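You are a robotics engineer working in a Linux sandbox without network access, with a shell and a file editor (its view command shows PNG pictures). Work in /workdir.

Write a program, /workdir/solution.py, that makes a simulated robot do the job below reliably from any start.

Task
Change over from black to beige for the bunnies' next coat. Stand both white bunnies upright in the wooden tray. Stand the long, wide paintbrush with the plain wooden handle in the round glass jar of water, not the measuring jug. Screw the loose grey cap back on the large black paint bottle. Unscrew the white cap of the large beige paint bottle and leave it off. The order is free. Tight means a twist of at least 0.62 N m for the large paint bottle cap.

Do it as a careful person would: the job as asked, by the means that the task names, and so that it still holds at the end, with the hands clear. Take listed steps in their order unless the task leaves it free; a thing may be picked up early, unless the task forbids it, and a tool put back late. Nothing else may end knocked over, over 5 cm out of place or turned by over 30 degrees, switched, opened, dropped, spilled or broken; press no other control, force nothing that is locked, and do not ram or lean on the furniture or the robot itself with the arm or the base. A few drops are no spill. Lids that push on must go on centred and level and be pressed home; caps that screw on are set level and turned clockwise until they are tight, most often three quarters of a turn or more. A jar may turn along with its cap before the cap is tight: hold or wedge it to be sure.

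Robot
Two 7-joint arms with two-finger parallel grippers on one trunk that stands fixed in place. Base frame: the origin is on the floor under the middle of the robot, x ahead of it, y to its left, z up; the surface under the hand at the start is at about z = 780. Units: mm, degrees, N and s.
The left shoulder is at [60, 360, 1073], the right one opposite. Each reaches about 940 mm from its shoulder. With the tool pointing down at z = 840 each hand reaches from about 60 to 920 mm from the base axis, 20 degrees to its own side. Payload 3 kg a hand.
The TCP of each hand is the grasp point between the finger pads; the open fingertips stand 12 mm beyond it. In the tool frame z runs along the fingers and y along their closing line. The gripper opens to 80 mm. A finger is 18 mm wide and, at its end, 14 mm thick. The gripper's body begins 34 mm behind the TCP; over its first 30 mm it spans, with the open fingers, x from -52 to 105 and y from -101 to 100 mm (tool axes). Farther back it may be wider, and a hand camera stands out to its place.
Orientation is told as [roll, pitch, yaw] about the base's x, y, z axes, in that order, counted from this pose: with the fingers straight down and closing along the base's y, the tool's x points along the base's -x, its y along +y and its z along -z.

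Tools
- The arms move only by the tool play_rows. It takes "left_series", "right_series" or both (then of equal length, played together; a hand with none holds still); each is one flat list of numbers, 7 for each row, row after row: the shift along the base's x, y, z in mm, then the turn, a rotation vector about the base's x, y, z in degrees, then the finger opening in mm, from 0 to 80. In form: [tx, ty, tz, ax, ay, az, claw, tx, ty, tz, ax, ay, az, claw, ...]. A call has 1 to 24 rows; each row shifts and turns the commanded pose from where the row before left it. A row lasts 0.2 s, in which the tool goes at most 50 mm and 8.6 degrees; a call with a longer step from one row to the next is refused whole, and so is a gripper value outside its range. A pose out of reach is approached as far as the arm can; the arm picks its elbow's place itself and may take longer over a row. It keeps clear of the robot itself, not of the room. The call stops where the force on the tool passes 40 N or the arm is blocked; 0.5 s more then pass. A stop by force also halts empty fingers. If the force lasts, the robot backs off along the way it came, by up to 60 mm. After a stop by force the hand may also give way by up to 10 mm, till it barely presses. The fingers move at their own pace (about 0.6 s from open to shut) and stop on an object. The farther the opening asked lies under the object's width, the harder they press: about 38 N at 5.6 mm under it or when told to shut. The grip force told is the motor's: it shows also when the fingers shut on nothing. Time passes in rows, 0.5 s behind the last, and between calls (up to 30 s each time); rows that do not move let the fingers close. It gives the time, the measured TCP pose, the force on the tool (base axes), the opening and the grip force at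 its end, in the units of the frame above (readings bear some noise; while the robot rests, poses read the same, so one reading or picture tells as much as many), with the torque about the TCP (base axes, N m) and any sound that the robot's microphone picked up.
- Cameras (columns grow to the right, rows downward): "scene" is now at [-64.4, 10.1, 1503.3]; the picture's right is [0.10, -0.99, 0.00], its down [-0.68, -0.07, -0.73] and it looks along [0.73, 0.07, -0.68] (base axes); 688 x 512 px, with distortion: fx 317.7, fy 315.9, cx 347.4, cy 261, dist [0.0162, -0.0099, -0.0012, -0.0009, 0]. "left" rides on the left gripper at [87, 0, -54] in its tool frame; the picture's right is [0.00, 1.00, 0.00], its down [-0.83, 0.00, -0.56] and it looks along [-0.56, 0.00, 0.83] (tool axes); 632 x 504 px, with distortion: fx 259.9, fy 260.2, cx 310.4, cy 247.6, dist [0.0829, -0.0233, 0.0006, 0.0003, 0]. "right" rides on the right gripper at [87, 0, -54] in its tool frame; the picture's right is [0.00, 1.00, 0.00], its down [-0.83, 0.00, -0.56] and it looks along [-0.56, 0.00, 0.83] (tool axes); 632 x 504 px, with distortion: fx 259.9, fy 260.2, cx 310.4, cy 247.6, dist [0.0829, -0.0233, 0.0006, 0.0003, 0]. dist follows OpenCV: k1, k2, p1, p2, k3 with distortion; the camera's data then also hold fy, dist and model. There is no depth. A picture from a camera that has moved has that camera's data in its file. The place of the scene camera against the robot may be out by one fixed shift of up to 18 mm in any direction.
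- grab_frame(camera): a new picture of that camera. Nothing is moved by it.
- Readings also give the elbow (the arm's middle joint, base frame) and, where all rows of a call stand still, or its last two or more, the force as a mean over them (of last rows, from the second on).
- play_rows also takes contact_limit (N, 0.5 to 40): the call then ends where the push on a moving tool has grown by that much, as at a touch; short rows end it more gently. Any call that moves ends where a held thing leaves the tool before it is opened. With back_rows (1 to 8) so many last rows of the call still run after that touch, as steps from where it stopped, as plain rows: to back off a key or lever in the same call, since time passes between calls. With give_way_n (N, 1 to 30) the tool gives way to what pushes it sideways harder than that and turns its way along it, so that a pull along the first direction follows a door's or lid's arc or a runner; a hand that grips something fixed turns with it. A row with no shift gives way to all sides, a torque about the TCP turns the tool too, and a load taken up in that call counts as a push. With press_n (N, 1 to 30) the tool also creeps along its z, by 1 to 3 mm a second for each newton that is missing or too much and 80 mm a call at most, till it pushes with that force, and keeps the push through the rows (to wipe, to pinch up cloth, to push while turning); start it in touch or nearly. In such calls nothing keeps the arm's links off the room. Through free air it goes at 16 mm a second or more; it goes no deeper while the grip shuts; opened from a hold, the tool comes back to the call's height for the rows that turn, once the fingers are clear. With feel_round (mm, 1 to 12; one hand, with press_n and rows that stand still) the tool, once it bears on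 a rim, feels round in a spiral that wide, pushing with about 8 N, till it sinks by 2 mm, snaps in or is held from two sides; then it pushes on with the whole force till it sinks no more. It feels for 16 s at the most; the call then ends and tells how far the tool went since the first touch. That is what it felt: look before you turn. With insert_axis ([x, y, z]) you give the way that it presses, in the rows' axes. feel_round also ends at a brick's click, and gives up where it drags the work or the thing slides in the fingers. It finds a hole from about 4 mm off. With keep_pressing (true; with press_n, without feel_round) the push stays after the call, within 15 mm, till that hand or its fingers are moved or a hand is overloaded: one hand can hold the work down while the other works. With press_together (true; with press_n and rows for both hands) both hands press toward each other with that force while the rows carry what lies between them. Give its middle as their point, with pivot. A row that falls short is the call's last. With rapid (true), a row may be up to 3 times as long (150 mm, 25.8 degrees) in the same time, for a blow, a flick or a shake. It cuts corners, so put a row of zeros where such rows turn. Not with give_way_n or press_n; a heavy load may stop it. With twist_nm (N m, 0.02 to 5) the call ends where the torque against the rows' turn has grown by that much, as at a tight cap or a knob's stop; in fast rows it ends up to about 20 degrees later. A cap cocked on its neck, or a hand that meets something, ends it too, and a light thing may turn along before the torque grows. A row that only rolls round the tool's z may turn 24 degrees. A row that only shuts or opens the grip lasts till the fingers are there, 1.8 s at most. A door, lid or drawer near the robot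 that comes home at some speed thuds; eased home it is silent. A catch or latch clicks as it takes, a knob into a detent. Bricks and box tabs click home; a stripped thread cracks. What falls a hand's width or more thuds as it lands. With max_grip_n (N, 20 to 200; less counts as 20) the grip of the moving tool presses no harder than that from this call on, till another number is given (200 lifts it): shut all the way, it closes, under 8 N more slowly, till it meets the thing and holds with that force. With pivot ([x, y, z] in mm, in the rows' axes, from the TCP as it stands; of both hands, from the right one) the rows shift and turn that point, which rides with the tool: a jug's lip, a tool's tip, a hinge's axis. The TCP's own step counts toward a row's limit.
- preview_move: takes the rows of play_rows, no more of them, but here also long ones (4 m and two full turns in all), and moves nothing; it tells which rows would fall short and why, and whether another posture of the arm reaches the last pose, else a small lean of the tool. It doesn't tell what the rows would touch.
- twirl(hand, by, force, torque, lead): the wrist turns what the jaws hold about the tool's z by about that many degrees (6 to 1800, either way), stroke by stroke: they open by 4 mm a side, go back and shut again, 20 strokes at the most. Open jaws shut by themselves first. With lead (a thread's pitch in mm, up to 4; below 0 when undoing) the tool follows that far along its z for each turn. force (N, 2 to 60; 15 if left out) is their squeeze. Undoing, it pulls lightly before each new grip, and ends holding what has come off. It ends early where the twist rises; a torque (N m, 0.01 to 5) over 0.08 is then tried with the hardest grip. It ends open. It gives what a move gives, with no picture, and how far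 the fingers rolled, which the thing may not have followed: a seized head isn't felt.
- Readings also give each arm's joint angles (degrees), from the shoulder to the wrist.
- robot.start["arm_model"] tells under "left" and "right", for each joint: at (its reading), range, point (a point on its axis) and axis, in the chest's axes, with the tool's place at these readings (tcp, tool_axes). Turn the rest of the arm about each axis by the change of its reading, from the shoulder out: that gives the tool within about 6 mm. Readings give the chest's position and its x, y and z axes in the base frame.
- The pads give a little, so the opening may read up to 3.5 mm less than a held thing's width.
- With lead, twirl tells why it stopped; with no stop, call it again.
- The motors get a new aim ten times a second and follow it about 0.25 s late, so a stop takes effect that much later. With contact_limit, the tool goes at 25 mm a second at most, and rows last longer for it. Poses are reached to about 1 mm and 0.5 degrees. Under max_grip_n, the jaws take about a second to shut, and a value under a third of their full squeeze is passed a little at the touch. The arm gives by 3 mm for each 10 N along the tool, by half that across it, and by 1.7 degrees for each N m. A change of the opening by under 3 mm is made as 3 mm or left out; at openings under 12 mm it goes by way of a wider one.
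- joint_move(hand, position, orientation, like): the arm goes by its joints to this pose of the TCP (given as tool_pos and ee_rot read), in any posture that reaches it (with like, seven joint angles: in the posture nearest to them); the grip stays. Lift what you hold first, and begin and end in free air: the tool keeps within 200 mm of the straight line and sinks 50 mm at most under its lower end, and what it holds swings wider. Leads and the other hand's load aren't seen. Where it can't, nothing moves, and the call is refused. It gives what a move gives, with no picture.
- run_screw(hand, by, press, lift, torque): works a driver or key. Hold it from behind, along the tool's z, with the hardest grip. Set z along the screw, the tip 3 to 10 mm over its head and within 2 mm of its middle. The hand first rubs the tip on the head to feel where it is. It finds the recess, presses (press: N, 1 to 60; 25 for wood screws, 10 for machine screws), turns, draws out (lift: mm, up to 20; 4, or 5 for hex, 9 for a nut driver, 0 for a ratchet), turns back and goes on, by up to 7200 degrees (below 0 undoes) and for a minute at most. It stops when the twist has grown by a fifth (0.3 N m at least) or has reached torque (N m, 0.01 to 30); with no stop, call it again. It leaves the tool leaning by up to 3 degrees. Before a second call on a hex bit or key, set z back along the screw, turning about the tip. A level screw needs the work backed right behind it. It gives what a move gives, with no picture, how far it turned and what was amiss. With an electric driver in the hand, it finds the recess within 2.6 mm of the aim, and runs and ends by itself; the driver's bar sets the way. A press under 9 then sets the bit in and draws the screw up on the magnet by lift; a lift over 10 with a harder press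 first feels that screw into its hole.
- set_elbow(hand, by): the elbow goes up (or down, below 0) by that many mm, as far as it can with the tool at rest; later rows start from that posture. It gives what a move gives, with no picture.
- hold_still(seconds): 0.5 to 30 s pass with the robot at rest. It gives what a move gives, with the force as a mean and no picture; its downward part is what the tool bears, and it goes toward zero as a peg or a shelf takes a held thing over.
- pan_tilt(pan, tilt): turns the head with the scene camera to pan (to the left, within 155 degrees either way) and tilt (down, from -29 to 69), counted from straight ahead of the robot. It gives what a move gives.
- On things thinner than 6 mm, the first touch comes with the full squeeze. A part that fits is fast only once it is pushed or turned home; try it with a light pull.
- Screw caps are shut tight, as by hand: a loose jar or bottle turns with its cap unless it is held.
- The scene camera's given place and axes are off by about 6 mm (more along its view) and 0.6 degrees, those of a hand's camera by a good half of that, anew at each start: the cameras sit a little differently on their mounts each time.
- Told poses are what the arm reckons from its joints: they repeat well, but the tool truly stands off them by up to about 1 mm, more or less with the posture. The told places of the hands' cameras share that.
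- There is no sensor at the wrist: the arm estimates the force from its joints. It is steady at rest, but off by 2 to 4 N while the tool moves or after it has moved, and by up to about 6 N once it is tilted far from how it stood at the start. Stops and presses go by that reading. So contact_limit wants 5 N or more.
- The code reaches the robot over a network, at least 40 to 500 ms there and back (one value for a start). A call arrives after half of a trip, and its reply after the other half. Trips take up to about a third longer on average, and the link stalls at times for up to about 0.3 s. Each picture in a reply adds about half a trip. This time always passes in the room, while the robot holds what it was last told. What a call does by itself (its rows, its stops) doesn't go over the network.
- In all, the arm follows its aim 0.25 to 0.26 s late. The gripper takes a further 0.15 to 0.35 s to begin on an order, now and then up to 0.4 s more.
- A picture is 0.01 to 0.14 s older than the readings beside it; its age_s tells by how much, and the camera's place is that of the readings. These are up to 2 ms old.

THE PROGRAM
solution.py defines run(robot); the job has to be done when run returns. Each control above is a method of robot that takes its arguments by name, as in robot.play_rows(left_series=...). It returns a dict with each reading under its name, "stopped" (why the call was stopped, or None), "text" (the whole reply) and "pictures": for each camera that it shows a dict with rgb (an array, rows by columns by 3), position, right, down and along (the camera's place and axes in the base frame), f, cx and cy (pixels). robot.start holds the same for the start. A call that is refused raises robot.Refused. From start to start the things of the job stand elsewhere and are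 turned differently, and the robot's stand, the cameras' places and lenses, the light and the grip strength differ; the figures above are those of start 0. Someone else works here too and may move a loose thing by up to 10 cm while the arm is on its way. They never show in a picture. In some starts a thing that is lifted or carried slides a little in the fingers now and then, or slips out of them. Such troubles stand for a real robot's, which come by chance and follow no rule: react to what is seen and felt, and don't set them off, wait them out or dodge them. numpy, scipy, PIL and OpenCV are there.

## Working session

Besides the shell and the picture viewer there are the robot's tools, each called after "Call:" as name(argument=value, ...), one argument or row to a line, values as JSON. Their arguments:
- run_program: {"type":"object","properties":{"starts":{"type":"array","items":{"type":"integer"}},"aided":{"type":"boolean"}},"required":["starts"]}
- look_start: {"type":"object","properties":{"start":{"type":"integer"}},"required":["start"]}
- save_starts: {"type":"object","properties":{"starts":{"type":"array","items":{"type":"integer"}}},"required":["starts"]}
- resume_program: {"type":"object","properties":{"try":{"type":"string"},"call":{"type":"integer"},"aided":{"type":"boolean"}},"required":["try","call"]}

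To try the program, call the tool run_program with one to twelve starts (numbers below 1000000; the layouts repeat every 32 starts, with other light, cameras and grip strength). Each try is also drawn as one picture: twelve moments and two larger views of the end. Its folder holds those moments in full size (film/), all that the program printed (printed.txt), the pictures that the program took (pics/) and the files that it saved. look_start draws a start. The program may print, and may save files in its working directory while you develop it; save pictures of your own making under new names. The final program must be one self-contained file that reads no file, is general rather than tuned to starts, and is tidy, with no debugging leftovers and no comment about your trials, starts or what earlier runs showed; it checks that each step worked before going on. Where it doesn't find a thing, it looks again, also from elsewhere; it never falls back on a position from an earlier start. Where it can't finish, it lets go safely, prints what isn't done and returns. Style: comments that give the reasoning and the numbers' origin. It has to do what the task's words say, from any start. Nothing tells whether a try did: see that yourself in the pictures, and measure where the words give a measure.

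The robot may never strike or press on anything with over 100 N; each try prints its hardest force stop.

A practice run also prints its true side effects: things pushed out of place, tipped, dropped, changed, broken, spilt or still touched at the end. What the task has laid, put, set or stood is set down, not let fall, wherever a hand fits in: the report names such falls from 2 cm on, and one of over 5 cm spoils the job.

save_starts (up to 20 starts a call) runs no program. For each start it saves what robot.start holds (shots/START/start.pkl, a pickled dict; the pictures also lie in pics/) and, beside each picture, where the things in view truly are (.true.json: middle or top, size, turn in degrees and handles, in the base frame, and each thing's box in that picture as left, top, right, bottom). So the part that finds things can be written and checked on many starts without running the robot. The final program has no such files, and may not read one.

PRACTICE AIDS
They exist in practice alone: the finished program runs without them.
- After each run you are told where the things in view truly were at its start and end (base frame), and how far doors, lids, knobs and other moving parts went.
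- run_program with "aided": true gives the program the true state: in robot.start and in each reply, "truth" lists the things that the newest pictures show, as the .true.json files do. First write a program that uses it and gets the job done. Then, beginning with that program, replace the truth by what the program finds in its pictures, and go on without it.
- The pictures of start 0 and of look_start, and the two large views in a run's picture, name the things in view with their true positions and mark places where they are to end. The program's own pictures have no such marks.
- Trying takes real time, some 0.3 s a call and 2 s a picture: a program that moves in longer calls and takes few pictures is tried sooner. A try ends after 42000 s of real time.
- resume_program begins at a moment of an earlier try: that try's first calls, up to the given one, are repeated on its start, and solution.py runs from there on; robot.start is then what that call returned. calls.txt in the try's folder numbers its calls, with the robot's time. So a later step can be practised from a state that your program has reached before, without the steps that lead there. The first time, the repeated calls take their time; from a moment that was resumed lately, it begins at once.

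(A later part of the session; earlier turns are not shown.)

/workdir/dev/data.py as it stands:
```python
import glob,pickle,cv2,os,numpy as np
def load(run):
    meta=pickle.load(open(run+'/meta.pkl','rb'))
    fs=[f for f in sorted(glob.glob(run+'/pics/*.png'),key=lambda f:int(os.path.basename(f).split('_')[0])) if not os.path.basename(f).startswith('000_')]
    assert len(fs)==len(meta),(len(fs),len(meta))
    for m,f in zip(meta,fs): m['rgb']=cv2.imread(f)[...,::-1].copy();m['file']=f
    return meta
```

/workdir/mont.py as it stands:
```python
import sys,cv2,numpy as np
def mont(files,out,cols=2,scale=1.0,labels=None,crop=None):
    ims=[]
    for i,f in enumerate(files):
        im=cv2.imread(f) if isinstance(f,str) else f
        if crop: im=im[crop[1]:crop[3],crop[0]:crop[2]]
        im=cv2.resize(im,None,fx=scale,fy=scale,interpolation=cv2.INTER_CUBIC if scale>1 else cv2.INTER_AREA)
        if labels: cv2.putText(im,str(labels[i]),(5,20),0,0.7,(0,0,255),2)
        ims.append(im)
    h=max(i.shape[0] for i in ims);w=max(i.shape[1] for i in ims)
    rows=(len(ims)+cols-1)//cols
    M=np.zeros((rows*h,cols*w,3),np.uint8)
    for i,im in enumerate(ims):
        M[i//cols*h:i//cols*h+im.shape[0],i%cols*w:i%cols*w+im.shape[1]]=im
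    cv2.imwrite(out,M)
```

```bash
cd /workdir && cat dev/motion0.py dev/kin.py dev/lib.py dev/evalp.py
```

```text
import pickle
class Arm:
    def __init__(s,rig,name):
        s.rig,s.name=rig,name;s.side=1 if name=='left' else -1
        s.shoulder=np.array([60,360.*s.side,1073]);s.aim=s.pose;s.claw=OPEN
    def read(s,k): return np.array(s.rig.state[s.name+'_'+k],float)
    @property
    def pose(s): return pose(s.read('tool_pos'),Rotation.from_euler('xyz',s.read('ee_rot'),degrees=True).as_matrix()@DOWN)
    def split(s,tool):
        lean=lean_of(-tool[:3,2]);yaw=azimuth(turn(*lean).T@-tool[:3,0])
        middle=azimuth(tool[:3,3]-s.shoulder)-45*s.side
        return np.r_[tool[:3,3],lean,middle+(yaw-middle+180)%360-180]
    def rows(s,goal,step=45,n=1):
        a,b=s.split(s.aim),s.split(goal);d=b-a
        n=int(np.ceil(max(n,np.linalg.norm(d[:3])/step,np.linalg.norm(d[3:])/7)))
        P=[pose(v[:3],turn(*v[3:6])@turn(z=v[6])@DOWN) for v in np.linspace(a,b,n+1)]
        return [[*(q[:3,3]-p[:3,3]),*turn_between(p,q),s.claw] for p,q in zip(P,P[1:])]+[[0]*6+[s.claw]]*2
class Rig:
    def __init__(s,robot):
        s.robot=robot;s.state=robot.start;s.left=Arm(s,'left');s.right=Arm(s,'right');s.meta=[];s.T={}
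    def move(s,goals):
        n=max(len(a.rows(g))-2 for a,g in goals.items());rows={a:a.rows(g,n=n) for a,g in goals.items()}
        for i in range(0,n+2,24):
            s.state=s.robot.play_rows(**{a.name+'_series':np.ravel(r[i:i+24]).astype(float).tolist() for a,r in rows.items()})
            t=s.state['text']
            if s.state['stopped'] or 'leant' in t or 'hardest' in t: print('!!',t[-400:]);break
        for a,g in goals.items():
            a.aim=g
            if np.linalg.norm(a.pose[:3,3]-g[:3,3])>4 or np.linalg.norm(turn_between(a.pose,g))>3: print('short',a.name,a.split(g).round(),a.split(a.pose).round());a.aim=a.pose
    def snap(s,a,tag):
        r=s.robot.grab_frame(camera=a.name);p={k:v for k,v in r['pictures'][a.name].items() if k!='rgb'}
        p.update(truth=r['truth'],cam=a.name,tag=tag,tool=a.pose,opening=float(a.read('opening')));s.meta.append(p);pickle.dump(s.meta,open('meta.pkl','wb'))
        for t in r['truth']:
            if 'centre' in t:
                for k in [k for k in s.T if k[0]==t['name'] and np.linalg.norm(np.subtract(k[1],t['centre']))<8]: del s.T[k]
                s.T[(t['name'],tuple(t['centre']))]=t
def run(robot):
    r=Rig(robot)
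    for x,y,yaw in [(640,170,0),(400,170,0),(400,500,15)]:
        r.move({a:pose([x,y*a.side,1060],turn(z=yaw*a.side)@turn(y=10)@DOWN) for a in(r.left,r.right)})
        for a in(r.left,r.right): r.snap(a,'survey')
    park={a:upright_tool([400,500*a.side],1060,0) for a in(r.left,r.right)}
    last=None
    for (n,c),t in sorted(r.T.items(),key=lambda k:k[0][1][1]):
        if n not in('bunny figurine','large paint bottle','large paint bottle cap','rinse jar','wide flat paintbrush','wooden tray'): continue
        if n=='large paint bottle cap' and c[2]>900: continue
        a=r.left if c[1]>20 or n=='bunny figurine' else r.right
        if last is not None and last is not a: r.move({last:raised(last.aim,1040-last.aim[2,3])});r.move({last:park[last]})
        last=a
        u=np.array(c[:2])-a.shoulder[:2];d=np.linalg.norm(u);az=azimuth(u);xy=a.shoulder[:2]+u/d*np.clip(d,330,760)
        z={'large paint bottle':1000,'rinse jar':990,'wooden tray':1020}.get(n,965)
        for k in ((-55,0,55) if n!='wooden tray' else (-40,40)):
            r.move({a:upright_tool(xy-20*heading(az+k)[:2],z,az+k)});r.snap(a,n+str(c))
    print(len(r.T),r.state['time'])
def axis_rot(axis, ang):
    """Rotation matrices (n,3,3) about one axis by the angles ang (n,), radians."""
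    K = np.cross(np.eye(3), axis)
    return np.eye(3) + np.sin(ang)[:, None, None] * K + (1 - np.cos(ang))[:, None, None] * (K @ K)
class Chain:
    def __init__(s, m, chest):
        s.at=np.array(m['at']);s.lo,s.hi=np.array(m['range']).T
        s.point=np.array(m['point'])+chest;s.axis=np.array(m['axis']);s.axis/=np.linalg.norm(s.axis,axis=1,keepdims=True)
        s.tcp=np.array(m['tcp'])+chest;s.R=np.array(m['tool_axes']).T
    def fk(s,q):
        q=np.atleast_2d(q);n=len(q);R=np.tile(np.eye(3),(n,1,1));t=np.zeros((n,3));P=[];A=[]
        for j in range(7):
            p=R@s.point[j]+t;P.append(p);A.append(R@s.axis[j])
            R=R@axis_rot(s.axis[j],np.radians(q[:,j]-s.at[j]));t=p-R@s.point[j]
        return R@s.tcp+t,R@s.R,np.stack(P,1),np.stack(A,1)
    def ik(s,p,R,q,iters=60,rest=None):
        q=np.array(q,float);mid=(s.lo+s.hi)/2;half=(s.hi-s.lo)/2
        for it in range(iters):
            t,Rt,P,A=s.fk(q)
            e=np.c_[(p-t)/300,Rot.from_matrix(R@Rt.transpose(0,2,1)).as_rotvec()]
            J=np.concatenate([np.cross(A,t[:,None]-P)/300,A],2).transpose(0,2,1)
            Ji=J.transpose(0,2,1)@np.linalg.inv(J@J.transpose(0,2,1)+1e-3*np.eye(6))
            pull=-((q-mid)/half)**5*0.3*(it<iters-8)
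            pull[:,2]-=np.radians(q[:,2])*0.05*(it<iters-8)
            d=(Ji@(e-(J@pull[...,None])[...,0])[...,None])[...,0]+pull
            d*=np.minimum(1,0.4/np.maximum(np.abs(d).max(1,keepdims=True),1e-9))
            q=np.clip(q+np.degrees(d),s.lo,s.hi)
        return q,np.linalg.norm(e,axis=1)<0.01
def side_frame(az,tilt):
    a=np.radians(az);t=np.radians(tilt)
    return frame([-np.cos(a)*np.cos(t),-np.sin(a)*np.cos(t),-np.sin(t)],[0,0,-1])
def things(r,name): return [t for t in r['truth'] if t['name']==name]
def look_pose(target,dist,az,el):
    """tool pose so that the camera, at azimuth az and elevation el from target, looks at it; fingers below in the picture"""
    a=np.radians(az);e=np.radians(el)
    u=np.array([np.cos(a)*np.cos(e),np.sin(a)*np.cos(e),np.sin(e)]);C=np.array(target)+dist*u
    along=-u;right=np.array([np.sin(a),-np.cos(a),0]);down=np.cross(along,right)
    M=np.array([[0,1,0],[-.83,0,-.56],[-.56,0,.83]]);M[1:]/=np.linalg.norm(M[1])
    R=np.array([right,down,along]).T@M
    return C-R@[87,0,-54],R
import sys,glob,pickle,os,time
sys.path[:0]=['/workdir/dev','/workdir']
from data import load
from mont import mont
for _f in sorted(glob.glob('/workdir/src/p[0-9].py')): exec(compile(open(_f).read(),_f,'exec'))
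np.set_printoptions(precision=2,suppress=True,linewidth=170)
def views(run,cal=True):
    m=load(run);V=[]
    for p in m:
        v=View(p,p['tool'],p['opening']);v.tag=p['tag'];v.cam=p['cam'];v.truth=p['truth'];v.p=p;V.append(v)
    for h in('left','right'):
        f=run+f'/mount_{h}.npy'
        if not os.path.exists(f) or cal=='new': np.save(f,calibrate_mount([v for v in V if v.cam==h][:3]))
        for v in V:
            if v.cam==h and cal: v.mount=np.load(f)
    return V
def truth(V):
    T={}
    for v in V:
        for t in v.truth:
            if 'centre' in t: T[(t['name'],tuple(t['centre']))]=t
    g=lambda n:[t for (k,c),t in T.items() if k==n]
    o={'bunnies':g('bunny figurine'),'jar':g('rinse jar')[0],'brush':g('wide flat paintbrush')[0],'tray':g('wooden tray')[0]}
    caps=sorted(g('large paint bottle cap'),key=lambda t:t['centre'][2]);o['cap']=caps[0]
    b=sorted(g('large paint bottle'),key=lambda t:np.hypot(*np.subtract(t['centre'],caps[-1]['centre'])[:2]));o['beige'],o['black']=b[0],b[-1]
    return o
RUNS=sorted(glob.glob('/workdir/runs/010_*'))
def warp(v,o,a,b,w,h,img=None):
    i,j=np.meshgrid(np.arange(w),np.arange(h));P=np.array(o)+i[...,None]*np.array(a)+j[...,None]*np.array(b)
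    uv=v.pixels(P.reshape(-1,3))[0].reshape(h,w,2)
    return cv2.remap(v.rgb if img is None else img,uv,None,cv2.INTER_CUBIC)
from lib import *
SH=dict(black=BLACK_OPEN,beige=BEIGE_CAPPED,cap=GREY_CAP,jar=JAR,tray=TRAY,brush=BRUSH,bunnies=BUNNY)
flat=lambda s:np.full(len(s),780.)
def show(n,F,ts):
    out=[]
    for f in F:
        c=apply(f.pose,[0,0,29.5 if n=='bunnies' else 0]);t=min(ts,key=lambda t:np.linalg.norm((c-t['centre'])[:2]));e=(c-t['centre'])[:2];per=180 if n=='tray' else 360
        dy=(azimuth(f.pose[:3,0])-t['yaw']+per/2)%per-per/2 if len(f.shape.yaws)>1 else 0
        out.append(('[%.1f %.1f %.0fd r%d c%.2f e%.2f]'%(*e,dy,f.rest,f.colour,f.edges)) if np.linalg.norm(e)<25 else '(%d %d c%.2f e%.2f)'%(*c[:2],f.colour,f.edges))
    return ' '.join(out[:4 if n=='bunnies' else 2])
if __name__=='__main__':
  names=sys.argv[1].split(',') if len(sys.argv)>1 else SH
  VV={r:views(r) for r in RUNS}
  BB={r:Bench(V[:6]) for r,V in VV.items()}
  for n in names:
    sh=SH[n]
    for run,V in VV.items():
        T=truth(V);ts=T[n] if n=='bunnies' else [T[n]];t0=time.time()
        F=search(sh,V[:6],BB[run].spots(sh.pitch),flat)
        print(n,run[-2:],'S',show(n,F,ts),'%.1fs'%(time.time()-t0))
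        for t in ts:
            W=[v for v in V if v.tag.endswith(str(tuple(t['centre'])))];st=np.arange(-120,121,sh.pitch)
            F=search(sh,W,BB[run].spots(sh.pitch,np.add(t['centre'][:2],[1.3,-.7])),flat,5);print('        C',show(n,F,ts))
```

```bash
cd /workdir && cat dev/base.py dev/e4.py dev/data.py dev/colours.py; cat mont.py summ.py; ls runs/010_start0 runs/010_start0/pics | head -80
```

```text
import numpy as np, cv2, pickle, time
from scipy.spatial.transform import Rotation as Rot
R0=np.diag([-1.,1,-1])
def rpy2R(r): return Rot.from_euler('xyz',r,degrees=True).as_matrix()@R0
def R2rpy(R): return Rot.from_matrix(R@R0).as_euler('xyz',degrees=True)
def rz(a): return Rot.from_euler('z',a,degrees=True).as_matrix()
def frame(z,x):
    z=np.array(z,float);z/=np.linalg.norm(z);x=np.array(x,float);x-=z*(x@z);x/=np.linalg.norm(x)
    return np.c_[x,np.cross(z,x),z]
class B:
    def __init__(s,robot):
        s.r=robot;s.last=robot.start;s.op={h:80.0 for h in('left','right')};s.n=0;s.meta=[];s.cmd={h:s.pose(h) for h in s.op};s.ch={h:Chain(robot.start['arm_model'][h],np.array(robot.start['chest position'])) for h in s.op}
    def pose(s,h): return np.array(s.last[h+'_tool_pos'],float),rpy2R(s.last[h+'_ee_rot'])
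    def call(s,name,**k):
        r=getattr(s.r,name)(**k)
        if 'left_tool_pos' in r: s.last=r
        return r
    def move(s,h,p=None,R=None,op=None,step=45,ang=8,**k):
        p0,Ra=s.cmd[h]
        p=p0 if p is None else np.array(p,float);R=Ra if R is None else R
        if op is not None: s.op[h]=op
        rv=Rot.from_matrix(R@Ra.T).as_rotvec(degrees=True)
        n=int(max(1,np.ceil(np.linalg.norm(p-p0)/step),np.ceil(np.linalg.norm(rv)/ang)))
        row=[float(v) for v in [*((p-p0)/n),*(rv/n),s.op[h]]]
        while n>0:
            m=min(n,24);n-=m
            r=s.call('play_rows',**{h+'_series':row*m},**k)
            if r['stopped']: print('STOP',r['stopped'][:90]);break
        s.cmd[h]=(p,R)
        if r['stopped'] or np.linalg.norm(s.pose(h)[0]-p)>6:
            s.cmd[h]=s.pose(h)
            if not r['stopped']: print('SHORT',r['text'].split('head pan')[1])
        return r
    def snap(s,cam,tag=''):
        r=s.r.grab_frame(camera=cam)
        p=dict(r['pictures'][cam]);p['truth']=r.get('truth');p['state']={k:v for k,v in s.last.items() if k not in('pictures','left','right','scene','truth')}
        q={k:v for k,v in p.items() if k!='rgb'};q['cam']=cam;q['tag']=tag;s.meta.append(q);pickle.dump(s.meta,open('meta.pkl','wb'))
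        return p
    def show(s,t=''):
        l=s.last
        print(t,'t',l['time'],*[f"\n   {h} {l[h+'_tool_pos']} {l[h+'_ee_rot']} F{l[h+'_ft_force']} T{l[h+'_torque']} op {l[h+'_opening']} g {l[h+'_grip_force']} q{l[h+'_joint angles']}" for h in('left','right')],l.get('stopped'))
    def jm(s,h,p,R):
        sg=1 if h=='left' else -1;ch=s.ch[h]
        seeds=np.array([[20,10,0,120,a,60,cc] for a in(-70,0,70) for cc in (-120,0,90)],float)
        q,ok=ch.ik(np.array(p,float),R,seeds);m=np.minimum(q-ch.lo,ch.hi-q).min(1)*ok;q=q[m.argmax()]
        r=s.call('joint_move',hand=h,position=list(map(float,p)),orientation=list(map(float,R2rpy(R))),like=list(map(float,q)))
        s.cmd[h]=(np.array(p,float),R);return r
    def sh(s,h,t=''):
        l=s.last;print(t,l['time'],l[h+'_tool_pos'],l[h+'_ee_rot'],'F',l[h+'_ft_force'],'T',l[h+'_torque'],l[h+'_opening'],l[h+'_grip_force'],l['text'].split('head pan')[1].split('\n')[1:])
    def tr(s,name,cam='scene'):
        p=s.snap(cam);print('   ',[(t['centre'],t['yaw'],t['tilt']) for t in p['truth'] if t['name']==name and 'centre' in t]);return [t for t in p['truth'] if t['name']==name]
def run(robot):
    b=B(robot)
    cap=np.array([420,-200.]);c=np.array([577,-98.])
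    az=110;R=side_frame(az,20);u=-np.r_[R[:2,2]/np.linalg.norm(R[:2,2]),0]
    g=np.r_[c,868]+5*u
    b.jm('left',g+40*u+[0,0,200],R)
    b.move('left',g+40*u,R);b.move('left',g,R,step=10);b.move('left',op=0);b.show('grip')
    Rt=rz(az)@R0
    b.move('right',[*cap,1000],Rt);b.move('right',[*cap,860],Rt);b.snap('right');b.move('right',[*cap,796],Rt,step=20);b.snap('right')
    b.move('right',op=0);b.sh('right','grip');b.snap('right')
    b.move('right',[*cap,990],Rt,step=25);b.move('right',[*c,990],rz(az+45)@R0,step=25);b.snap('right')
    b.move('right',[*c,950]);b.snap('right');b.sh('right')
    b.move('right',[*c,915],step=3,contact_limit=7);b.sh('right','touch');b.tr('large paint bottle cap','right')
    for k in range(7):
        for j in range(3):
            r=b.call('play_rows',right_series=[0,0,0,0,0,-5,0]*6+[0]*14,press_n=8,twist_nm=0.8);b.sh('right','turn');print('        L',r['left_torque'],r['left_ee_rot'])
            if r['stopped']:break
        b.tr('large paint bottle cap','right')
        b.cmd['right']=b.pose('right')
        if r['stopped']:
            for j in range(8):
                r=b.call('play_rows',right_series=[0,0,0,0,0,-2,0]+[0]*21);b.sh('right','more');print('        L',r['left_torque'],r['left_ee_rot'])
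            b.cmd['right']=b.pose('right')
            b.tr('large paint bottle cap','right');b.tr('large paint bottle','right')
            break
        b.move('right',op=62)
        b.move('right',[*c,923],rz(az+45)@R0,ang=20);b.move('right',op=0)
    b.move('right',op=80);b.move('right',[*c,1050]);b.snap('right');b.move('right',[450,-350,1050],R0)
    b.move('left',op=80);b.move('left',g+40*u);b.move('left',g+40*u+[0,0,200]);b.jm('left',[450,350,1100],R0)
    # brush
    m=np.array([535,-306,785.]);d=np.array([np.cos(np.radians(82)),np.sin(np.radians(82)),0]);tip=m+129.5*d
    gp=tip-165*d;gp[2]=793.5
    Rb=frame([0,0,-1],d)
    b.move('right',gp+[0,0,150],Rb,op=40);b.snap('right');b.move('right',gp+[0,0,15]);b.move('right',gp,step=3,contact_limit=8);b.snap('right')
    b.move('right',op=0);b.sh('right','brush');b.move('right',gp+[0,0,200],step=20);b.tr('wide flat paintbrush','right');b.sh('right')
    jar=np.array([400,-360,780.])
    e=np.array([0,1.,0]);lean=np.radians(30);dd=e*np.sin(lean)+[0,0,-np.cos(lean)]
    Rj=frame(np.cross(dd,np.cross([0,0,1],e)),dd)
    if Rj[2,2]>0: Rj=frame(-Rj[:,2],dd)
    tp=jar+e*24+[0,0,10]
    tcp=tp-165*dd-8.5*Rj[:,2]*0.8
    print(R2rpy(Rj),tcp)
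    b.move('right',tcp-130*dd,Rj,step=25);b.sh('right');b.tr('wide flat paintbrush');b.snap('right')
    b.move('right',tcp-10*dd,step=15);b.sh('right');b.tr('wide flat paintbrush');b.snap('right')
    b.move('right',tcp,step=2,contact_limit=5);b.sh('right');b.tr('wide flat paintbrush')
    b.move('right',op=40);b.tr('wide flat paintbrush');b.move('right',b.cmd['right'][0]-60*Rj[:,2]);b.tr('wide flat paintbrush');b.snap('right');b.move('right',b.cmd['right'][0]+[0,0,100])
    # bunnies
    for t,goal,dx,f in zip(things(robot.start,'bunny figurine'),[(360,250),(360,370)],(-12,-7),(38,38)):
        c=np.array(t['centre']);a=np.radians(t['yaw']);c[:2]+=dx*np.array([np.cos(a),np.sin(a)])
        R=rz(t['yaw']-180)@R0
        b.move('left',[c[0],c[1],900],R,op=56)
        b.move('left',[c[0],c[1],808],R,contact_limit=8);b.sh('left','down')
        r=b.move('left',op=0,max_grip_n=200);b.sh('left','grip');b.snap('left')
        b.move('left',[c[0],c[1],853],R,step=15);b.sh('left','up');b.tr('bunny figurine','left')
        b.move('left',[*goal,853],R,step=20);b.sh('left','up');b.tr('bunny figurine','left')
        r=b.move('left',[*goal,805],R,step=3,contact_limit=6);b.sh('left','touch');b.tr('bunny figurine','left')
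        b.move('left',op=56)
        b.move('left',[*goal,900],R);b.tr('bunny figurine','left')
import glob,pickle,cv2,os,numpy as np
def load(run):
    meta=pickle.load(open(run+'/meta.pkl','rb'))
    fs=[f for f in sorted(glob.glob(run+'/pics/*.png'),key=lambda f:int(os.path.basename(f).split('_')[0])) if not os.path.basename(f).startswith('000_')]
    assert len(fs)==len(meta),(len(fs),len(meta))
    for m,f in zip(meta,fs): m['rgb']=cv2.imread(f)[...,::-1].copy();m['file']=f
    return meta
from lib import *
import json,collections
def shotviews(s):
    st=pickle.load(open(f'/workdir/shots/{s}/start.pkl','rb'));V=[];tr=[]
    for c in['scene','left','right']: tr+=json.load(open(f'/workdir/shots/{s}/pics/000_{c}.true.json'))['things']
    for h in('left','right'):
        tool=pose(st[h+'_tool_pos'],Rotation.from_euler('xyz',st[h+'_ee_rot'],degrees=True).as_matrix()@DOWN)
        v=View(st['pictures'][h],tool,80);v.mount=calibrate_mount([v]);v.truth=tr;v.tag='start';V.append(v)
    return V
if __name__=='__main__':
  S=collections.defaultdict(list)
  sets=[views(r) for r in RUNS]+[shotviews(s) for s in range(32)]
  for V in sets:
    tr=[t for v in V for t in v.truth if 'centre' in t]
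    try: T=truth(V)
    except Exception: continue
    for v in V:
        def add(n,P):
            uv=v.pixels(np.array(P,float).reshape(-1,3))
            if sample(v.clear,uv).min()>.99: S[n].append(np.median(sample(v.tints,uv)[0],0))
        def side(c,r,zs):
            u=unit([*(v.eye-c)[:2],0]);return [[*(c[:2]+r*(turn(z=a)@u)[:2]),z] for z in zs for a in(-30,0,30)]
        for n in('black','beige'):
            c=np.array(T[n]['centre'])
            if np.linalg.norm((v.eye-c)[:2])>80: add(n+' label',side(c,25,[820,840,860]));add('teal',side(c,25,[880,890]));add(n+' shoulder',side(c,24,[900]))
        add('mouth',[*T['black']['centre'][:2],923]);add('whitecap',[*T['beige']['centre'][:2],931]);add('cap',[*T['cap']['centre'][:2],804]+grid([-10,0,10],[-10,0,10],[0]))
        add('water',[*T['jar']['centre'][:2],828]+grid([-15,0,15],[-15,0,15],[0]));add('tray',[*T['tray']['centre'][:2],785]+grid([-35,0,35],[-35,0,35],[0]))
        b=T['brush'];add('brush',np.array(b['centre'])+np.linspace(-60,50,9)[:,None]*heading(b['yaw']))
        for b in T['bunnies']: add('bunny',np.array(b['centre'])+np.linspace(-15,15,5)[:,None]*heading(b['yaw'])-[0,0,6])
        k=np.array(T['black']['centre'])*[1,1,0]-[577,-98,0]
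        add('bluecup',k+[625,-320,805]+grid([-10,0,10],[-10,0,10],[0]));add('rag',k+[583,-637,781]+grid([-40,0,40],[-40,0,40],[0]));add('paper',k+[700,0,781]+grid([-10,0,10],[-10,0,10],[0]))
        add('table',k+[300,50,780]+grid([-10,0,10],[-10,0,10],[0]));add('floor',v.eye+(k+[150,0,780]+grid([-10,0,10],[-30,0,30],[0])-v.eye));add('wheel',k+[600,445,820]+grid([-30,0,30],[-30,0,30],[0]))
  for n,a in S.items(): a=np.array(a);print('%-15s'%n,len(a),*np.percentile(a,[10,50,90],axis=0).T.round(2))
  ims=[]
  for V in sets[:4]:
    b=truth(V)['brush'];v=[v for v in V if v.tag.startswith('wide')][1];d=heading(b['yaw']);s=np.cross(UP,d)
    w=warp(v,np.array(b['centre'])-140*d+15*s,d/5,-s/5,1400,150)[...,::-1].copy()
    for x in range(-140,140,10): cv2.putText(w,str(x),((x+140)*5,10),0,.35,(0,0,255));cv2.line(w,((x+140)*5,0),((x+140)*5,20),(0,0,255))
    ims.append(w)
  b=truth(V)['tray'];v=[v for v in V if v.tag.startswith('wood')][1];d=heading(b['yaw']);s=np.cross(UP,d)
  w=warp(v,np.array([*b['centre'][:2],802])-175*d+90*s,d/2,-s/2,700,360)[...,::-1].copy()
  v=sets[0][3];m=cv2.resize((v.rgb[...,::-1]*(.4+.6*v.clear[...,None])).astype(np.uint8),(451,360))
  cv2.imwrite('/workdir/v/a.png',np.vstack(ims+[np.pad(np.hstack([w,m]),((0,0),(0,249),(0,0)))]))
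import sys,cv2,numpy as np
def mont(files,out,cols=2,scale=1.0,labels=None,crop=None):
    ims=[]
    for i,f in enumerate(files):
        im=cv2.imread(f) if isinstance(f,str) else f
        if crop: im=im[crop[1]:crop[3],crop[0]:crop[2]]
        im=cv2.resize(im,None,fx=scale,fy=scale,interpolation=cv2.INTER_CUBIC if scale>1 else cv2.INTER_AREA)
        if labels: cv2.putText(im,str(labels[i]),(5,20),0,0.7,(0,0,255),2)
        ims.append(im)
    h=max(i.shape[0] for i in ims);w=max(i.shape[1] for i in ims)
    rows=(len(ims)+cols-1)//cols
    M=np.zeros((rows*h,cols*w,3),np.uint8)
    for i,im in enumerate(ims):
        M[i//cols*h:i//cols*h+im.shape[0],i%cols*w:i%cols*w+im.shape[1]]=im
    cv2.imwrite(out,M)
import json,pickle,numpy as np
for s in range(32):
    th={}
    for c in ['scene','left','right']:
        for t in json.load(open(f'shots/{s}/pics/000_{c}.true.json'))['things']:
            if 'centre' in t: th[(t['name'],tuple(t['centre']))]=t
    st=pickle.load(open(f'shots/{s}/start.pkl','rb'))
    print('==',s,st['left_tool_pos'],st['right_tool_pos'],st['left_ee_rot'],st['right_ee_rot'],st['head pan, tilt'],st['chest position'])
    for (n,c),t in sorted(th.items()):
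        if any(k in n for k in ['bunny','tray','brush','jar','large']): print('   ',n,c,t.get('size'),t.get('yaw'),t.get('tilt'))
runs/010_start0:
calls.txt
film
film.png
meta.pkl
mount_left.npy
mount_right.npy
pics
printed.txt
solution.py

runs/010_start0/pics:
000_left.json
000_left.png
000_right.json
000_right.png
000_scene.json
000_scene.png
002_left.json
002_left.png
003_right.json
003_right.png
006_left.json
006_left.png
007_right.json
007_right.png
009_left.json
009_left.png
010_right.json
010_right.png
013_right.json
013_right.png
015_right.json
015_right.png
018_right.json
018_right.png
020_right.json
020_right.png
023_right.json
023_right.png
025_right.json
025_right.png
028_right.json
028_right.png
030_right.json
030_right.png
033_right.json
033_right.png
035_right.json
035_right.png
038_right.json
038_right.png
040_right.json
040_right.png
043_right.json
043_right.png
045_right.json
045_right.png
048_right.json
048_right.png
053_left.json
053_left.png
056_left.json
056_left.png
058_left.json
058_left.png
061_left.json
061_left.png
063_left.json
063_left.png
066_left.json
066_left.png
068_left.json
068_left.png
071_left.json
071_left.png
```

View /workdir/start0/pics/000_scene.png

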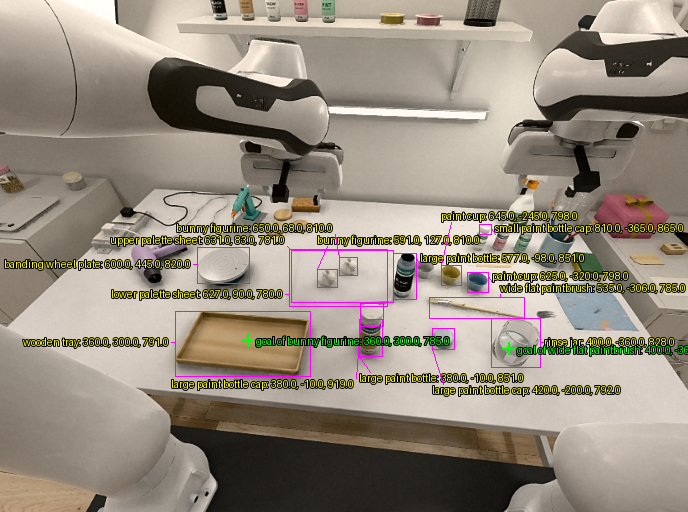

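```bash
cd /workdir && cat > dev/layouts.py <<'EOF'
from lib import *
import json
def layout(s):
    tr=[]
    for c in['scene','left','right']: tr+=json.load(open(f'/workdir/shots/{s}/pics/000_{c}.true.json'))['things']
    class V: truth=tr
    T={}
    for t in tr:
        if 'centre' in t: T[(t['name'],tuple(t['centre']))]=t
    return list(T.values())
def named(L):
    g=lambda n:[t for t in L if t['name']==n]
    o={'bunnies':g('bunny figurine'),'jar':g('rinse jar'),'brush':g('wide flat paintbrush'),'tray':g('wooden tray'),'caps':sorted(g('large paint bottle cap'),key=lambda t:t['centre'][2]),'bottles':g('large paint bottle')}
    return o
if __name__=='__main__':
    names={}
    for s in range(32):
        L=layout(s);o=named(L)
        for t in L: names.setdefault(t['name'],[]).append((s,t))
        print(s,*[k[:4]+':'+' '.join('%d,%d'%tuple(t['centre'][:2])+('@%d'%t['yaw'] if k in('bunnies','tray','brush') else '')+('T' if t.get('tilt',0)>10 else '') for t in v) for k,v in o.items()])
    for n,v in names.items(): print(n,len(v),v[0][0],{k:x for k,x in v[0][1].items() if k not in('box','name')})
EOF
cd dev && python layouts.py
```

```text
0 bunn:591,127@90 650,68@91 jar:400,-360 brus:535,-306@82 tray:360,300@-90 caps:420,-200 380,-10 bott:577,-98 380,-10
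1 bunn:656,128@-143 654,47@16 jar:333,-252 brus:585,-356@82 tray: caps:470,-250 338,22 bott:627,-148 338,22
2 bunn:568,249@-151 621,352@143 jar:430,-345 brus:535,-156@82 tray: caps:420,-50 459,253 bott:577,52 459,253
3 bunn:667,-1@-15 590,157@5 jar:415,-467 brus:535,-306@82 tray: caps:449,28 bott:577,-98 449,28
4 bunn:677,251@-164 721,110@-62 jar:546,-267 brus:685,-256@82 tray:500,294@-75 caps:570,-150 415,-143 bott:727,-48 415,-143
5 bunn:517,263@-72 672,135@-52T jar:302,-138 brus:535,-256@82 tray: caps:420,-150 bott:577,-48 298,-11
6 bunn:691,177@90 750,118@91 jar:500,-310 brus:635,-256@82 tray:460,350@-90 caps:520,-150 480,40 bott:677,-48 480,40
7 bunn:612,322@-88 712,242@126 jar:329,-145 brus:585,-156@82 tray:430,326@84 caps:470,-50 508,96 bott:627,52 508,96
8 bunn:572,118@-178 600,54@11 jar:409,-366 brus:585,-306@82 tray: caps:470,-200 332,-181 bott:627,-98 332,-181
9 bunn:634,241@64 665,153@-60 jar:396,-517 brus:635,-256@82 tray:420,331@-108 caps:520,-150 421,-74 bott:677,-48 421,-74
10 bunn:634,17@128 688,184@151 jar:325,-542 brus:585,-356@82 tray:334,212@-91 caps:470,-250 463,118 bott:627,-148 463,118
11 bunn:840,209@27 736,132@-7 jar:566,-193 brus:685,-206@82 tray: caps:570,-100 513,-27 bott:727,2 513,-27
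12 bunn:584,-27@32 538,136@-173 jar:362,-442 brus:535,-356@82 tray: caps:420,-250 334,-19 bott:577,-148 334,-19
13 bunn:701,228@145 599,133@-153 jar:351,-361 brus:585,-256@82 tray: caps:470,-150 516,126 bott:627,-48 516,126
14 bunn:759,-44@-170 616,109@73 jar:369,-545 brus:635,-306@82 tray:417,373@-90 caps:520,-200 378,106 bott:677,-98 378,106
15 bunn:640,105@6 657,196@-3 jar:492,-502 brus:635,-306@82 tray: caps:520,-200 546,-105 bott:677,-98 546,-105
16 bunn:582,264@61 668,131@29 jar:366,-306 brus:585,-156@82 tray: caps:470,-50 430,286 bott:627,52 430,286
17 bunn:774,-61@-53 715,65@25 jar:394,-307 brus:635,-356@82 tray: caps:520,-250 490,-113 bott:677,-148 490,-113
18 bunn:630,7@134 693,149@1 jar:331,-589 brus:535,-356@82 tray: caps:420,-250 335,11 bott:577,-148 335,11
19 bunn:694,157@84 754,29@36 jar:390,-394 brus:635,-306@82 tray:401,260@-105 caps:520,-200 373,-140 bott:677,-98 373,-140
20 bunn:767,132@39 609,139@-125 jar:486,-480 brus:635,-306@82 tray: caps:520,-200 385,-171 bott:677,-98 385,-171
21 bunn:567,294@-177 675,100@-29 jar:416,-464 brus:585,-206@82 tray:434,291@-90 caps:470,-100 515,26 bott:627,2 515,26
22 bunn:691,277@90 750,218@91 jar:500,-210 brus:635,-156@82 tray:460,450@-90 caps:520,-50 480,140 bott:677,52 480,140
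23 bunn:510,167@47 623,82@108 jar:345,-420 brus:535,-306@82 tray: caps:420,-200 376,-72 bott:577,-98 376,-72
24 bunn:700,174@17 817,202@-38 jar:413,-314 brus:685,-306@82 tray:476,263@-76 caps:570,-200 455,-87 bott:727,-98 455,-87
25 bunn:691,77@90 750,18@91 jar:500,-410 brus:635,-356@82 tray: caps:520,-250 480,-60 bott:677,-148 480,-60
26 bunn:707,236@48 644,95@99 jar:369,-355 brus:535,-206@82 tray: caps:420,-100 258,-121 bott:577,2 258,-121
27 bunn:690,220@-49 771,207@-79 jar:570,-530 brus:685,-306@82 tray:474,298@83 caps:570,-200 539,-38 bott:727,-98 539,-38
28 bunn:709,56@81 584,205@2 jar:260,-130 brus:535,-256@82 tray: caps:420,-150 353,99 bott:577,-48 353,99
29 bunn:728,118@-11 558,208@172 jar:279,-541 brus:535,-306@82 tray: caps:420,-200 bott:577,-98 309,-95
30 bunn:721,179@-61 801,220@-17 jar:501,-198 brus:635,-206@82 tray:440,445@125 caps:520,-100 571,127 bott:677,2 571,127
31 bunn:793,299@-3 822,149@69 jar:526,-299 brus:635,-206@82 tray:434,333@126 caps:520,-100 454,28 bott:677,2 454,28
bunny figurine 64 0 {'centre': [591.0, 127.0, 810.0], 'size': [58.0, 37.0, 59.0], 'yaw': 90.0, 'tilt': 0, 'foot_top_z': [780.0, 840.0]}
wide flat paintbrush 32 0 {'centre': [535.0, -306.0, 785.0], 'size': [259.0, 15.0, 13.0], 'yaw': 82.0, 'tilt': 1, 'foot_top_z': [776.0, 794.0]}
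rinse jar 32 0 {'centre': [400.0, -360.0, 828.0], 'size': [80.0, 80.0, 96.0], 'yaw': -90.0, 'tilt': 0, 'foot_top_z': [780.0, 876.0]}
large paint bottle 64 0 {'centre': [577.0, -98.0, 851.0], 'size': [50.0, 50.0, 143.0], 'yaw': -112.0, 'tilt': 0, 'foot_top_z': [780.0, 923.0]}
large paint bottle cap 61 0 {'centre': [380.0, -10.0, 919.0], 'size': [51.0, 51.0, 24.0], 'yaw': -90.0, 'tilt': 0, 'foot_top_z': [907.0, 931.0]}
lower palette sheet 24 0 {'centre': [627.0, 90.0, 780.0], 'corners': [[736.0, -47.0, 780.0], [735.0, 240.0, 786.0], [505.0, 226.0, 783.0], [530.0, -50.0, 780.0]], 'top_z': 786.0, 'own_corners': [[505.0, 226.0, 783.0], [518.0, -39.0, 781.0], [742.0, -41.0, 780.0], [735.0, 240.0, 786.0]], 'lies_open': 1.0}
upper palette sheet 21 0 {'centre': [631.0, 83.0, 781.0], 'corners': [[749.0, -54.0, 785.0], [734.0, 238.0, 787.0], [504.0, 220.0, 783.0], [541.0, -69.0, 785.0]], 'top_z': 789.0, 'own_corners': [[504.0, 220.0, 783.0], [535.0, -63.0, 786.0], [749.0, -54.0, 785.0], [734.0, 238.0, 787.0]], 'lies_open': 1.0}
wooden tray 14 0 {'centre': [360.0, 300.0, 791.0], 'size': [300.0, 150.0, 22.0], 'yaw': -90.0, 'tilt': 0, 'foot_top_z': [780.0, 802.0]}
paint cup 79 0 {'centre': [625.0, -320.0, 798.0], 'size': [57.0, 56.0, 37.0], 'yaw': -90.0, 'tilt': 0, 'foot_top_z': [780.0, 817.0]}
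banding wheel plate 12 0 {'centre': [600.0, 445.0, 820.0], 'handles': [[525.0, 445.0, 820.0]], 'moves': 'turns', 'axis': [0.0, 0.0, 1.0], 'pivot': [600.0, 445.0, 820.0], 'now': 0.0, 'shut_open': [0.0, 360.0]}
small paint bottle cap 24 0 {'centre': [810.0, -365.0, 865.0], 'size': [32.0, 32.0, 19.0], 'yaw': -76.0, 'tilt': 0, 'foot_top_z': [856.0, 875.0]}
fine paintbrush 4 3 {'centre': [753.0, -579.0, 862.0], 'size': [179.0, 6.0, 5.0], 'yaw': 153.0, 'tilt': 59, 'foot_top_z': [785.0, 939.0]}
medium flat paintbrush 1 3 {'centre': [789.0, -566.0, 875.0], 'size': [209.0, 11.0, 9.0], 'yaw': 23.0, 'tilt': 65, 'foot_top_z': [783.0, 968.0]}
small paint bottle 3 5 {'centre': [810.0, -315.0, 823.0], 'size': [35.0, 35.0, 87.0], 'yaw': -76.0, 'tilt': 0, 'foot_top_z': [780.0, 867.0]}
wooden stir stick 8 5 {'centre': [725.0, -350.0, 781.0], 'size': [114.0, 10.0, 2.0], 'yaw': -86.0, 'tilt': 0, 'foot_top_z': [780.0, 782.0]}
banding wheel 5 14 {'centre': [700.0, 445.0, 797.0], 'size': [110.0, 110.0, 34.0], 'yaw': -90.0, 'tilt': 0, 'foot_top_z': [780.0, 814.0]}
craft dryer 1 17 {'centre': [730.0, 594.0, 809.0], 'size': [160.0, 180.0, 58.0], 'yaw': -135.0, 'tilt': 0, 'foot_top_z': [780.0, 838.0]}
round wooden base 1 29 {'centre': [865.0, 270.0, 786.0], 'size': [72.0, 72.0, 12.0], 'yaw': -40.0, 'tilt': 0, 'foot_top_z': [780.0, 792.0]}
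```

```bash
cd /workdir && python - <<'EOF'
import pickle,numpy as np
np.set_printoptions(precision=2,suppress=True,linewidth=170)
st=pickle.load(open('shots/0/start.pkl','rb'))
print([k for k in st])
for h in('left','right'):
    m=st['arm_model'][h]
    for k,v in m.items(): print(h,k,np.array(v).tolist())
P=[]
for s in range(32):
    st=pickle.load(open(f'shots/{s}/start.pkl','rb'));P.append([*st['left_tool_pos'],*st['right_tool_pos'],*st['left_ee_rot'],*st['right_ee_rot'],*st['chest position']])
print(np.min(P,0),np.max(P,0),sep='\n')
EOF
grep -rh "preview" runs/*/printed.txt | head -5; tail -n 30 runs/006_start0/printed.txt | cut -c1-230
```

```text
['stopped', 'text', 'time', 'left_tool_pos', 'left_ee_rot', 'left_ft_force', 'left_torque', 'left_opening', 'left_grip_force', 'left_joint angles', 'left_elbow', 'right_tool_pos', 'right_ee_rot', 'right_ft_force', 'right_torque', 'right_opening', 'right_grip_force', 'right_joint angles', 'right_elbow', 'chest position', 'chest axes', 'head pan, tilt', 'pictures', 'arm_model']
left at [16.25, -11.3, 5.72, 123.3, 1.16, 67.94, 21.44]
left range [[-164.0, 164.0], [-99.0, 99.0], [-164.0, 164.0], [6.0, 174.0], [-164.0, 164.0], [-33.0, 179.0], [-209.0, 119.0]]
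left point [[60.0, 360.0, 0.0], [60.0, 360.0, 0.0], [0.5, 377.3, 309.9], [75.5, 346.9, 326.0], [435.1, 204.1, 258.3], [435.1, 204.1, 258.3], [517.1, 172.1, 151.3]]
left axis [[0.0, 0.0, -1.0], [0.2797, 0.9601, 0.0], [0.1882, -0.0548, -0.9806], [0.3722, 0.928, 0.0195], [-0.863, 0.3382, 0.3754], [0.3652, 0.9309, 0.0008], [-0.0005, -0.0007, 1.0]]
left slides [False, False, False, False, False, False, False]
left tcp [517.1, 172.1, 51.3]
left tool_axes [[-1.0, -0.0004, -0.0005], [-0.0004, 1.0, 0.0007], [0.0005, 0.0007, -1.0]]
right at [-0.51, -19.77, 4.24, 123.29, 1.48, 76.41, 3.11]
right range [[-164.0, 164.0], [-99.0, 99.0], [-164.0, 164.0], [6.0, 174.0], [-164.0, 164.0], [-33.0, 179.0], [-209.0, 119.0]]
right point [[60.0, -360.0, 0.0], [60.0, -360.0, 0.0], [-46.9, -359.1, 297.4], [30.6, -353.6, 325.2], [422.5, -330.0, 315.3], [422.5, -330.0, 315.3], [510.4, -325.2, 208.3]]
right axis [[0.0, 0.0, 1.0], [0.0089, 1.0, 0.0], [-0.3382, 0.003, 0.9411], [-0.0608, 0.9978, -0.025], [0.9706, 0.0532, -0.2347], [-0.0547, 0.9985, 0.0], [0.0004, 0.0, -1.0]]
right slides [False, False, False, False, False, False, False]
right tcp [510.5, -325.2, 108.3]
right tool_axes [[-1.0, -0.0005, -0.0004], [-0.0005, 1.0, 0.0], [0.0004, 0.0, -1.0]]
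[ 332.3   36.8 1092.8  461.1 -424.9 1089.7   -0.4   -0.2   -0.1   -0.1   -0.1   -0.1   -0.2   -0.2 1072.8]
[ 676.2  574.1 1186.5  655.   -29.7 1193.1    0.1    0.1    0.4    0.2    0.2    0.1    0.3    0.2 1073.2]
 119.7 [531.9, -342.4, 993.0] [-0.2, 0.2, -100.0] F [-0.9, -1.1, -3.7] T [0.07, 0.01, -0.1] 7.9 38.0 []
[  0. -60. -90.] [ 400.         -412.61102725  936.29419162]
 122.3 [401.5, -479.3, 1048.6] [3.4, -60.0, -93.9] F [-0.2, -1.4, -3.3] T [-0.32, 0.17, -0.27] 7.9 38.2 []
    [([403.0, -467.0, 1012.0], 86.0, 59)]
 125.2 [401.1, -419.5, 944.1] [3.4, -59.9, -93.8] F [0.2, -0.6, -2.6] T [-0.41, -0.09, -0.11] 7.9 37.7 []
    [([402.0, -407.0, 908.0], 86.0, 57)]
 127.7 [401.5, -414.9, 936.3] [3.4, -59.8, -93.9] F [-0.7, -0.8, -2.1] T [-0.32, -0.1, -0.05] 7.9 38.3 []
    [([403.0, -403.0, 901.0], 86.0, 57)]
    [([393.0, -399.0, 892.0], 83.0, 56)]
    [([393.0, -399.0, 892.0], 83.0, 56)]
down 140.2 [591.9, 114.4, 807.5] [0.0, 0.0, -90.0] F [-0.7, 0.7, 1.8] T [-0.1, -0.13, 0.26] 56.0 0.1 []
grip 142.3 [591.9, 114.4, 807.8] [0.0, 0.0, -90.0] F [-0.5, 0.9, 1.4] T [-0.13, -0.1, 0.23] 25.7 37.6 []
up 143.9 [591.0, 115.0, 852.1] [0.0, 0.0, -90.0] F [-0.5, 0.0, -0.3] T [-0.01, -0.09, 0.04] 25.7 37.5 []
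    [([590.0, 128.0, 855.0], 89.0, 1), ([650.0, 68.0, 810.0], 91.0, 0)]
up 147.7 [360.6, 249.4, 852.2] [0.0, 0.0, -90.0] F [0.1, -0.6, 0.6] T [0.08, -0.1, 0.11] 25.7 38.8 []
    [([360.0, 262.0, 855.0], 89.0, 1), ([650.0, 68.0, 810.0], 91.0, 0)]
STOP stopped in row 15 (left hand): the force on the tool changed by as much as was asked; the 
touch 151.8 [360.8, 249.0, 812.5] [0.0, 0.0, -90.0] F [-0.9, -0.7, -1.0] T [-0.02, -0.03, 0.19] 25.7 38.2 ["stopped in row 15 (left hand): the force on the tool changed by as much as was asked; the commanded pose now lies on the r
    [([360.0, 262.0, 815.0], 89.0, 1), ([650.0, 68.0, 810.0], 91.0, 0)]
    [([360.0, 262.0, 815.0], 89.0, 0), ([650.0, 68.0, 810.0], 91.0, 0)]
down 162.9 [650.3, 60.9, 808.4] [0.2, 0.0, -89.1] F [-0.1, 0.8, 0.4] T [-0.05, 0.0, 0.21] 55.7 0.0 []
grip 164.2 [650.3, 61.5, 807.7] [0.2, 0.0, -89.0] F [-0.1, 0.6, 1.0] T [-0.01, -0.01, 0.22] 29.4 38.2 []
up 165.8 [650.1, 61.3, 852.7] [0.2, 0.0, -89.0] F [-0.6, 1.7, -3.0] T [-0.21, -0.03, 0.06] 25.5 38.6 []
    [([360.0, 262.0, 815.0], 89.0, 0), ([650.0, 70.0, 850.0], 90.0, 2)]
up 171.3 [360.1, 368.7, 852.8] [-0.1, 0.0, -89.1] F [0.1, -1.5, -2.0] T [0.12, 0.09, 0.08] 25.5 37.9 []
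    [([360.0, 262.0, 815.0], 89.0, 0), ([359.0, 378.0, 850.0], 90.0, 2)]
STOP stopped in row 14 (left hand): the force on the tool changed by as much as was asked; the 
touch 175.0 [360.3, 369.5, 817.7] [-0.1, -0.1, -89.0] F [-0.6, 0.7, 0.0] T [-0.15, -0.04, 0.11] 25.6 37.9 ["stopped in row 14 (left hand): the force on the tool changed by as much as was asked; the commanded pose now lies on the r
    [([360.0, 262.0, 815.0], 89.0, 0), ([359.0, 378.0, 815.0], 90.0, 1)]
    [([360.0, 262.0, 815.0], 89.0, 0), ([360.0, 378.0, 815.0], 90.0, 0)]
```

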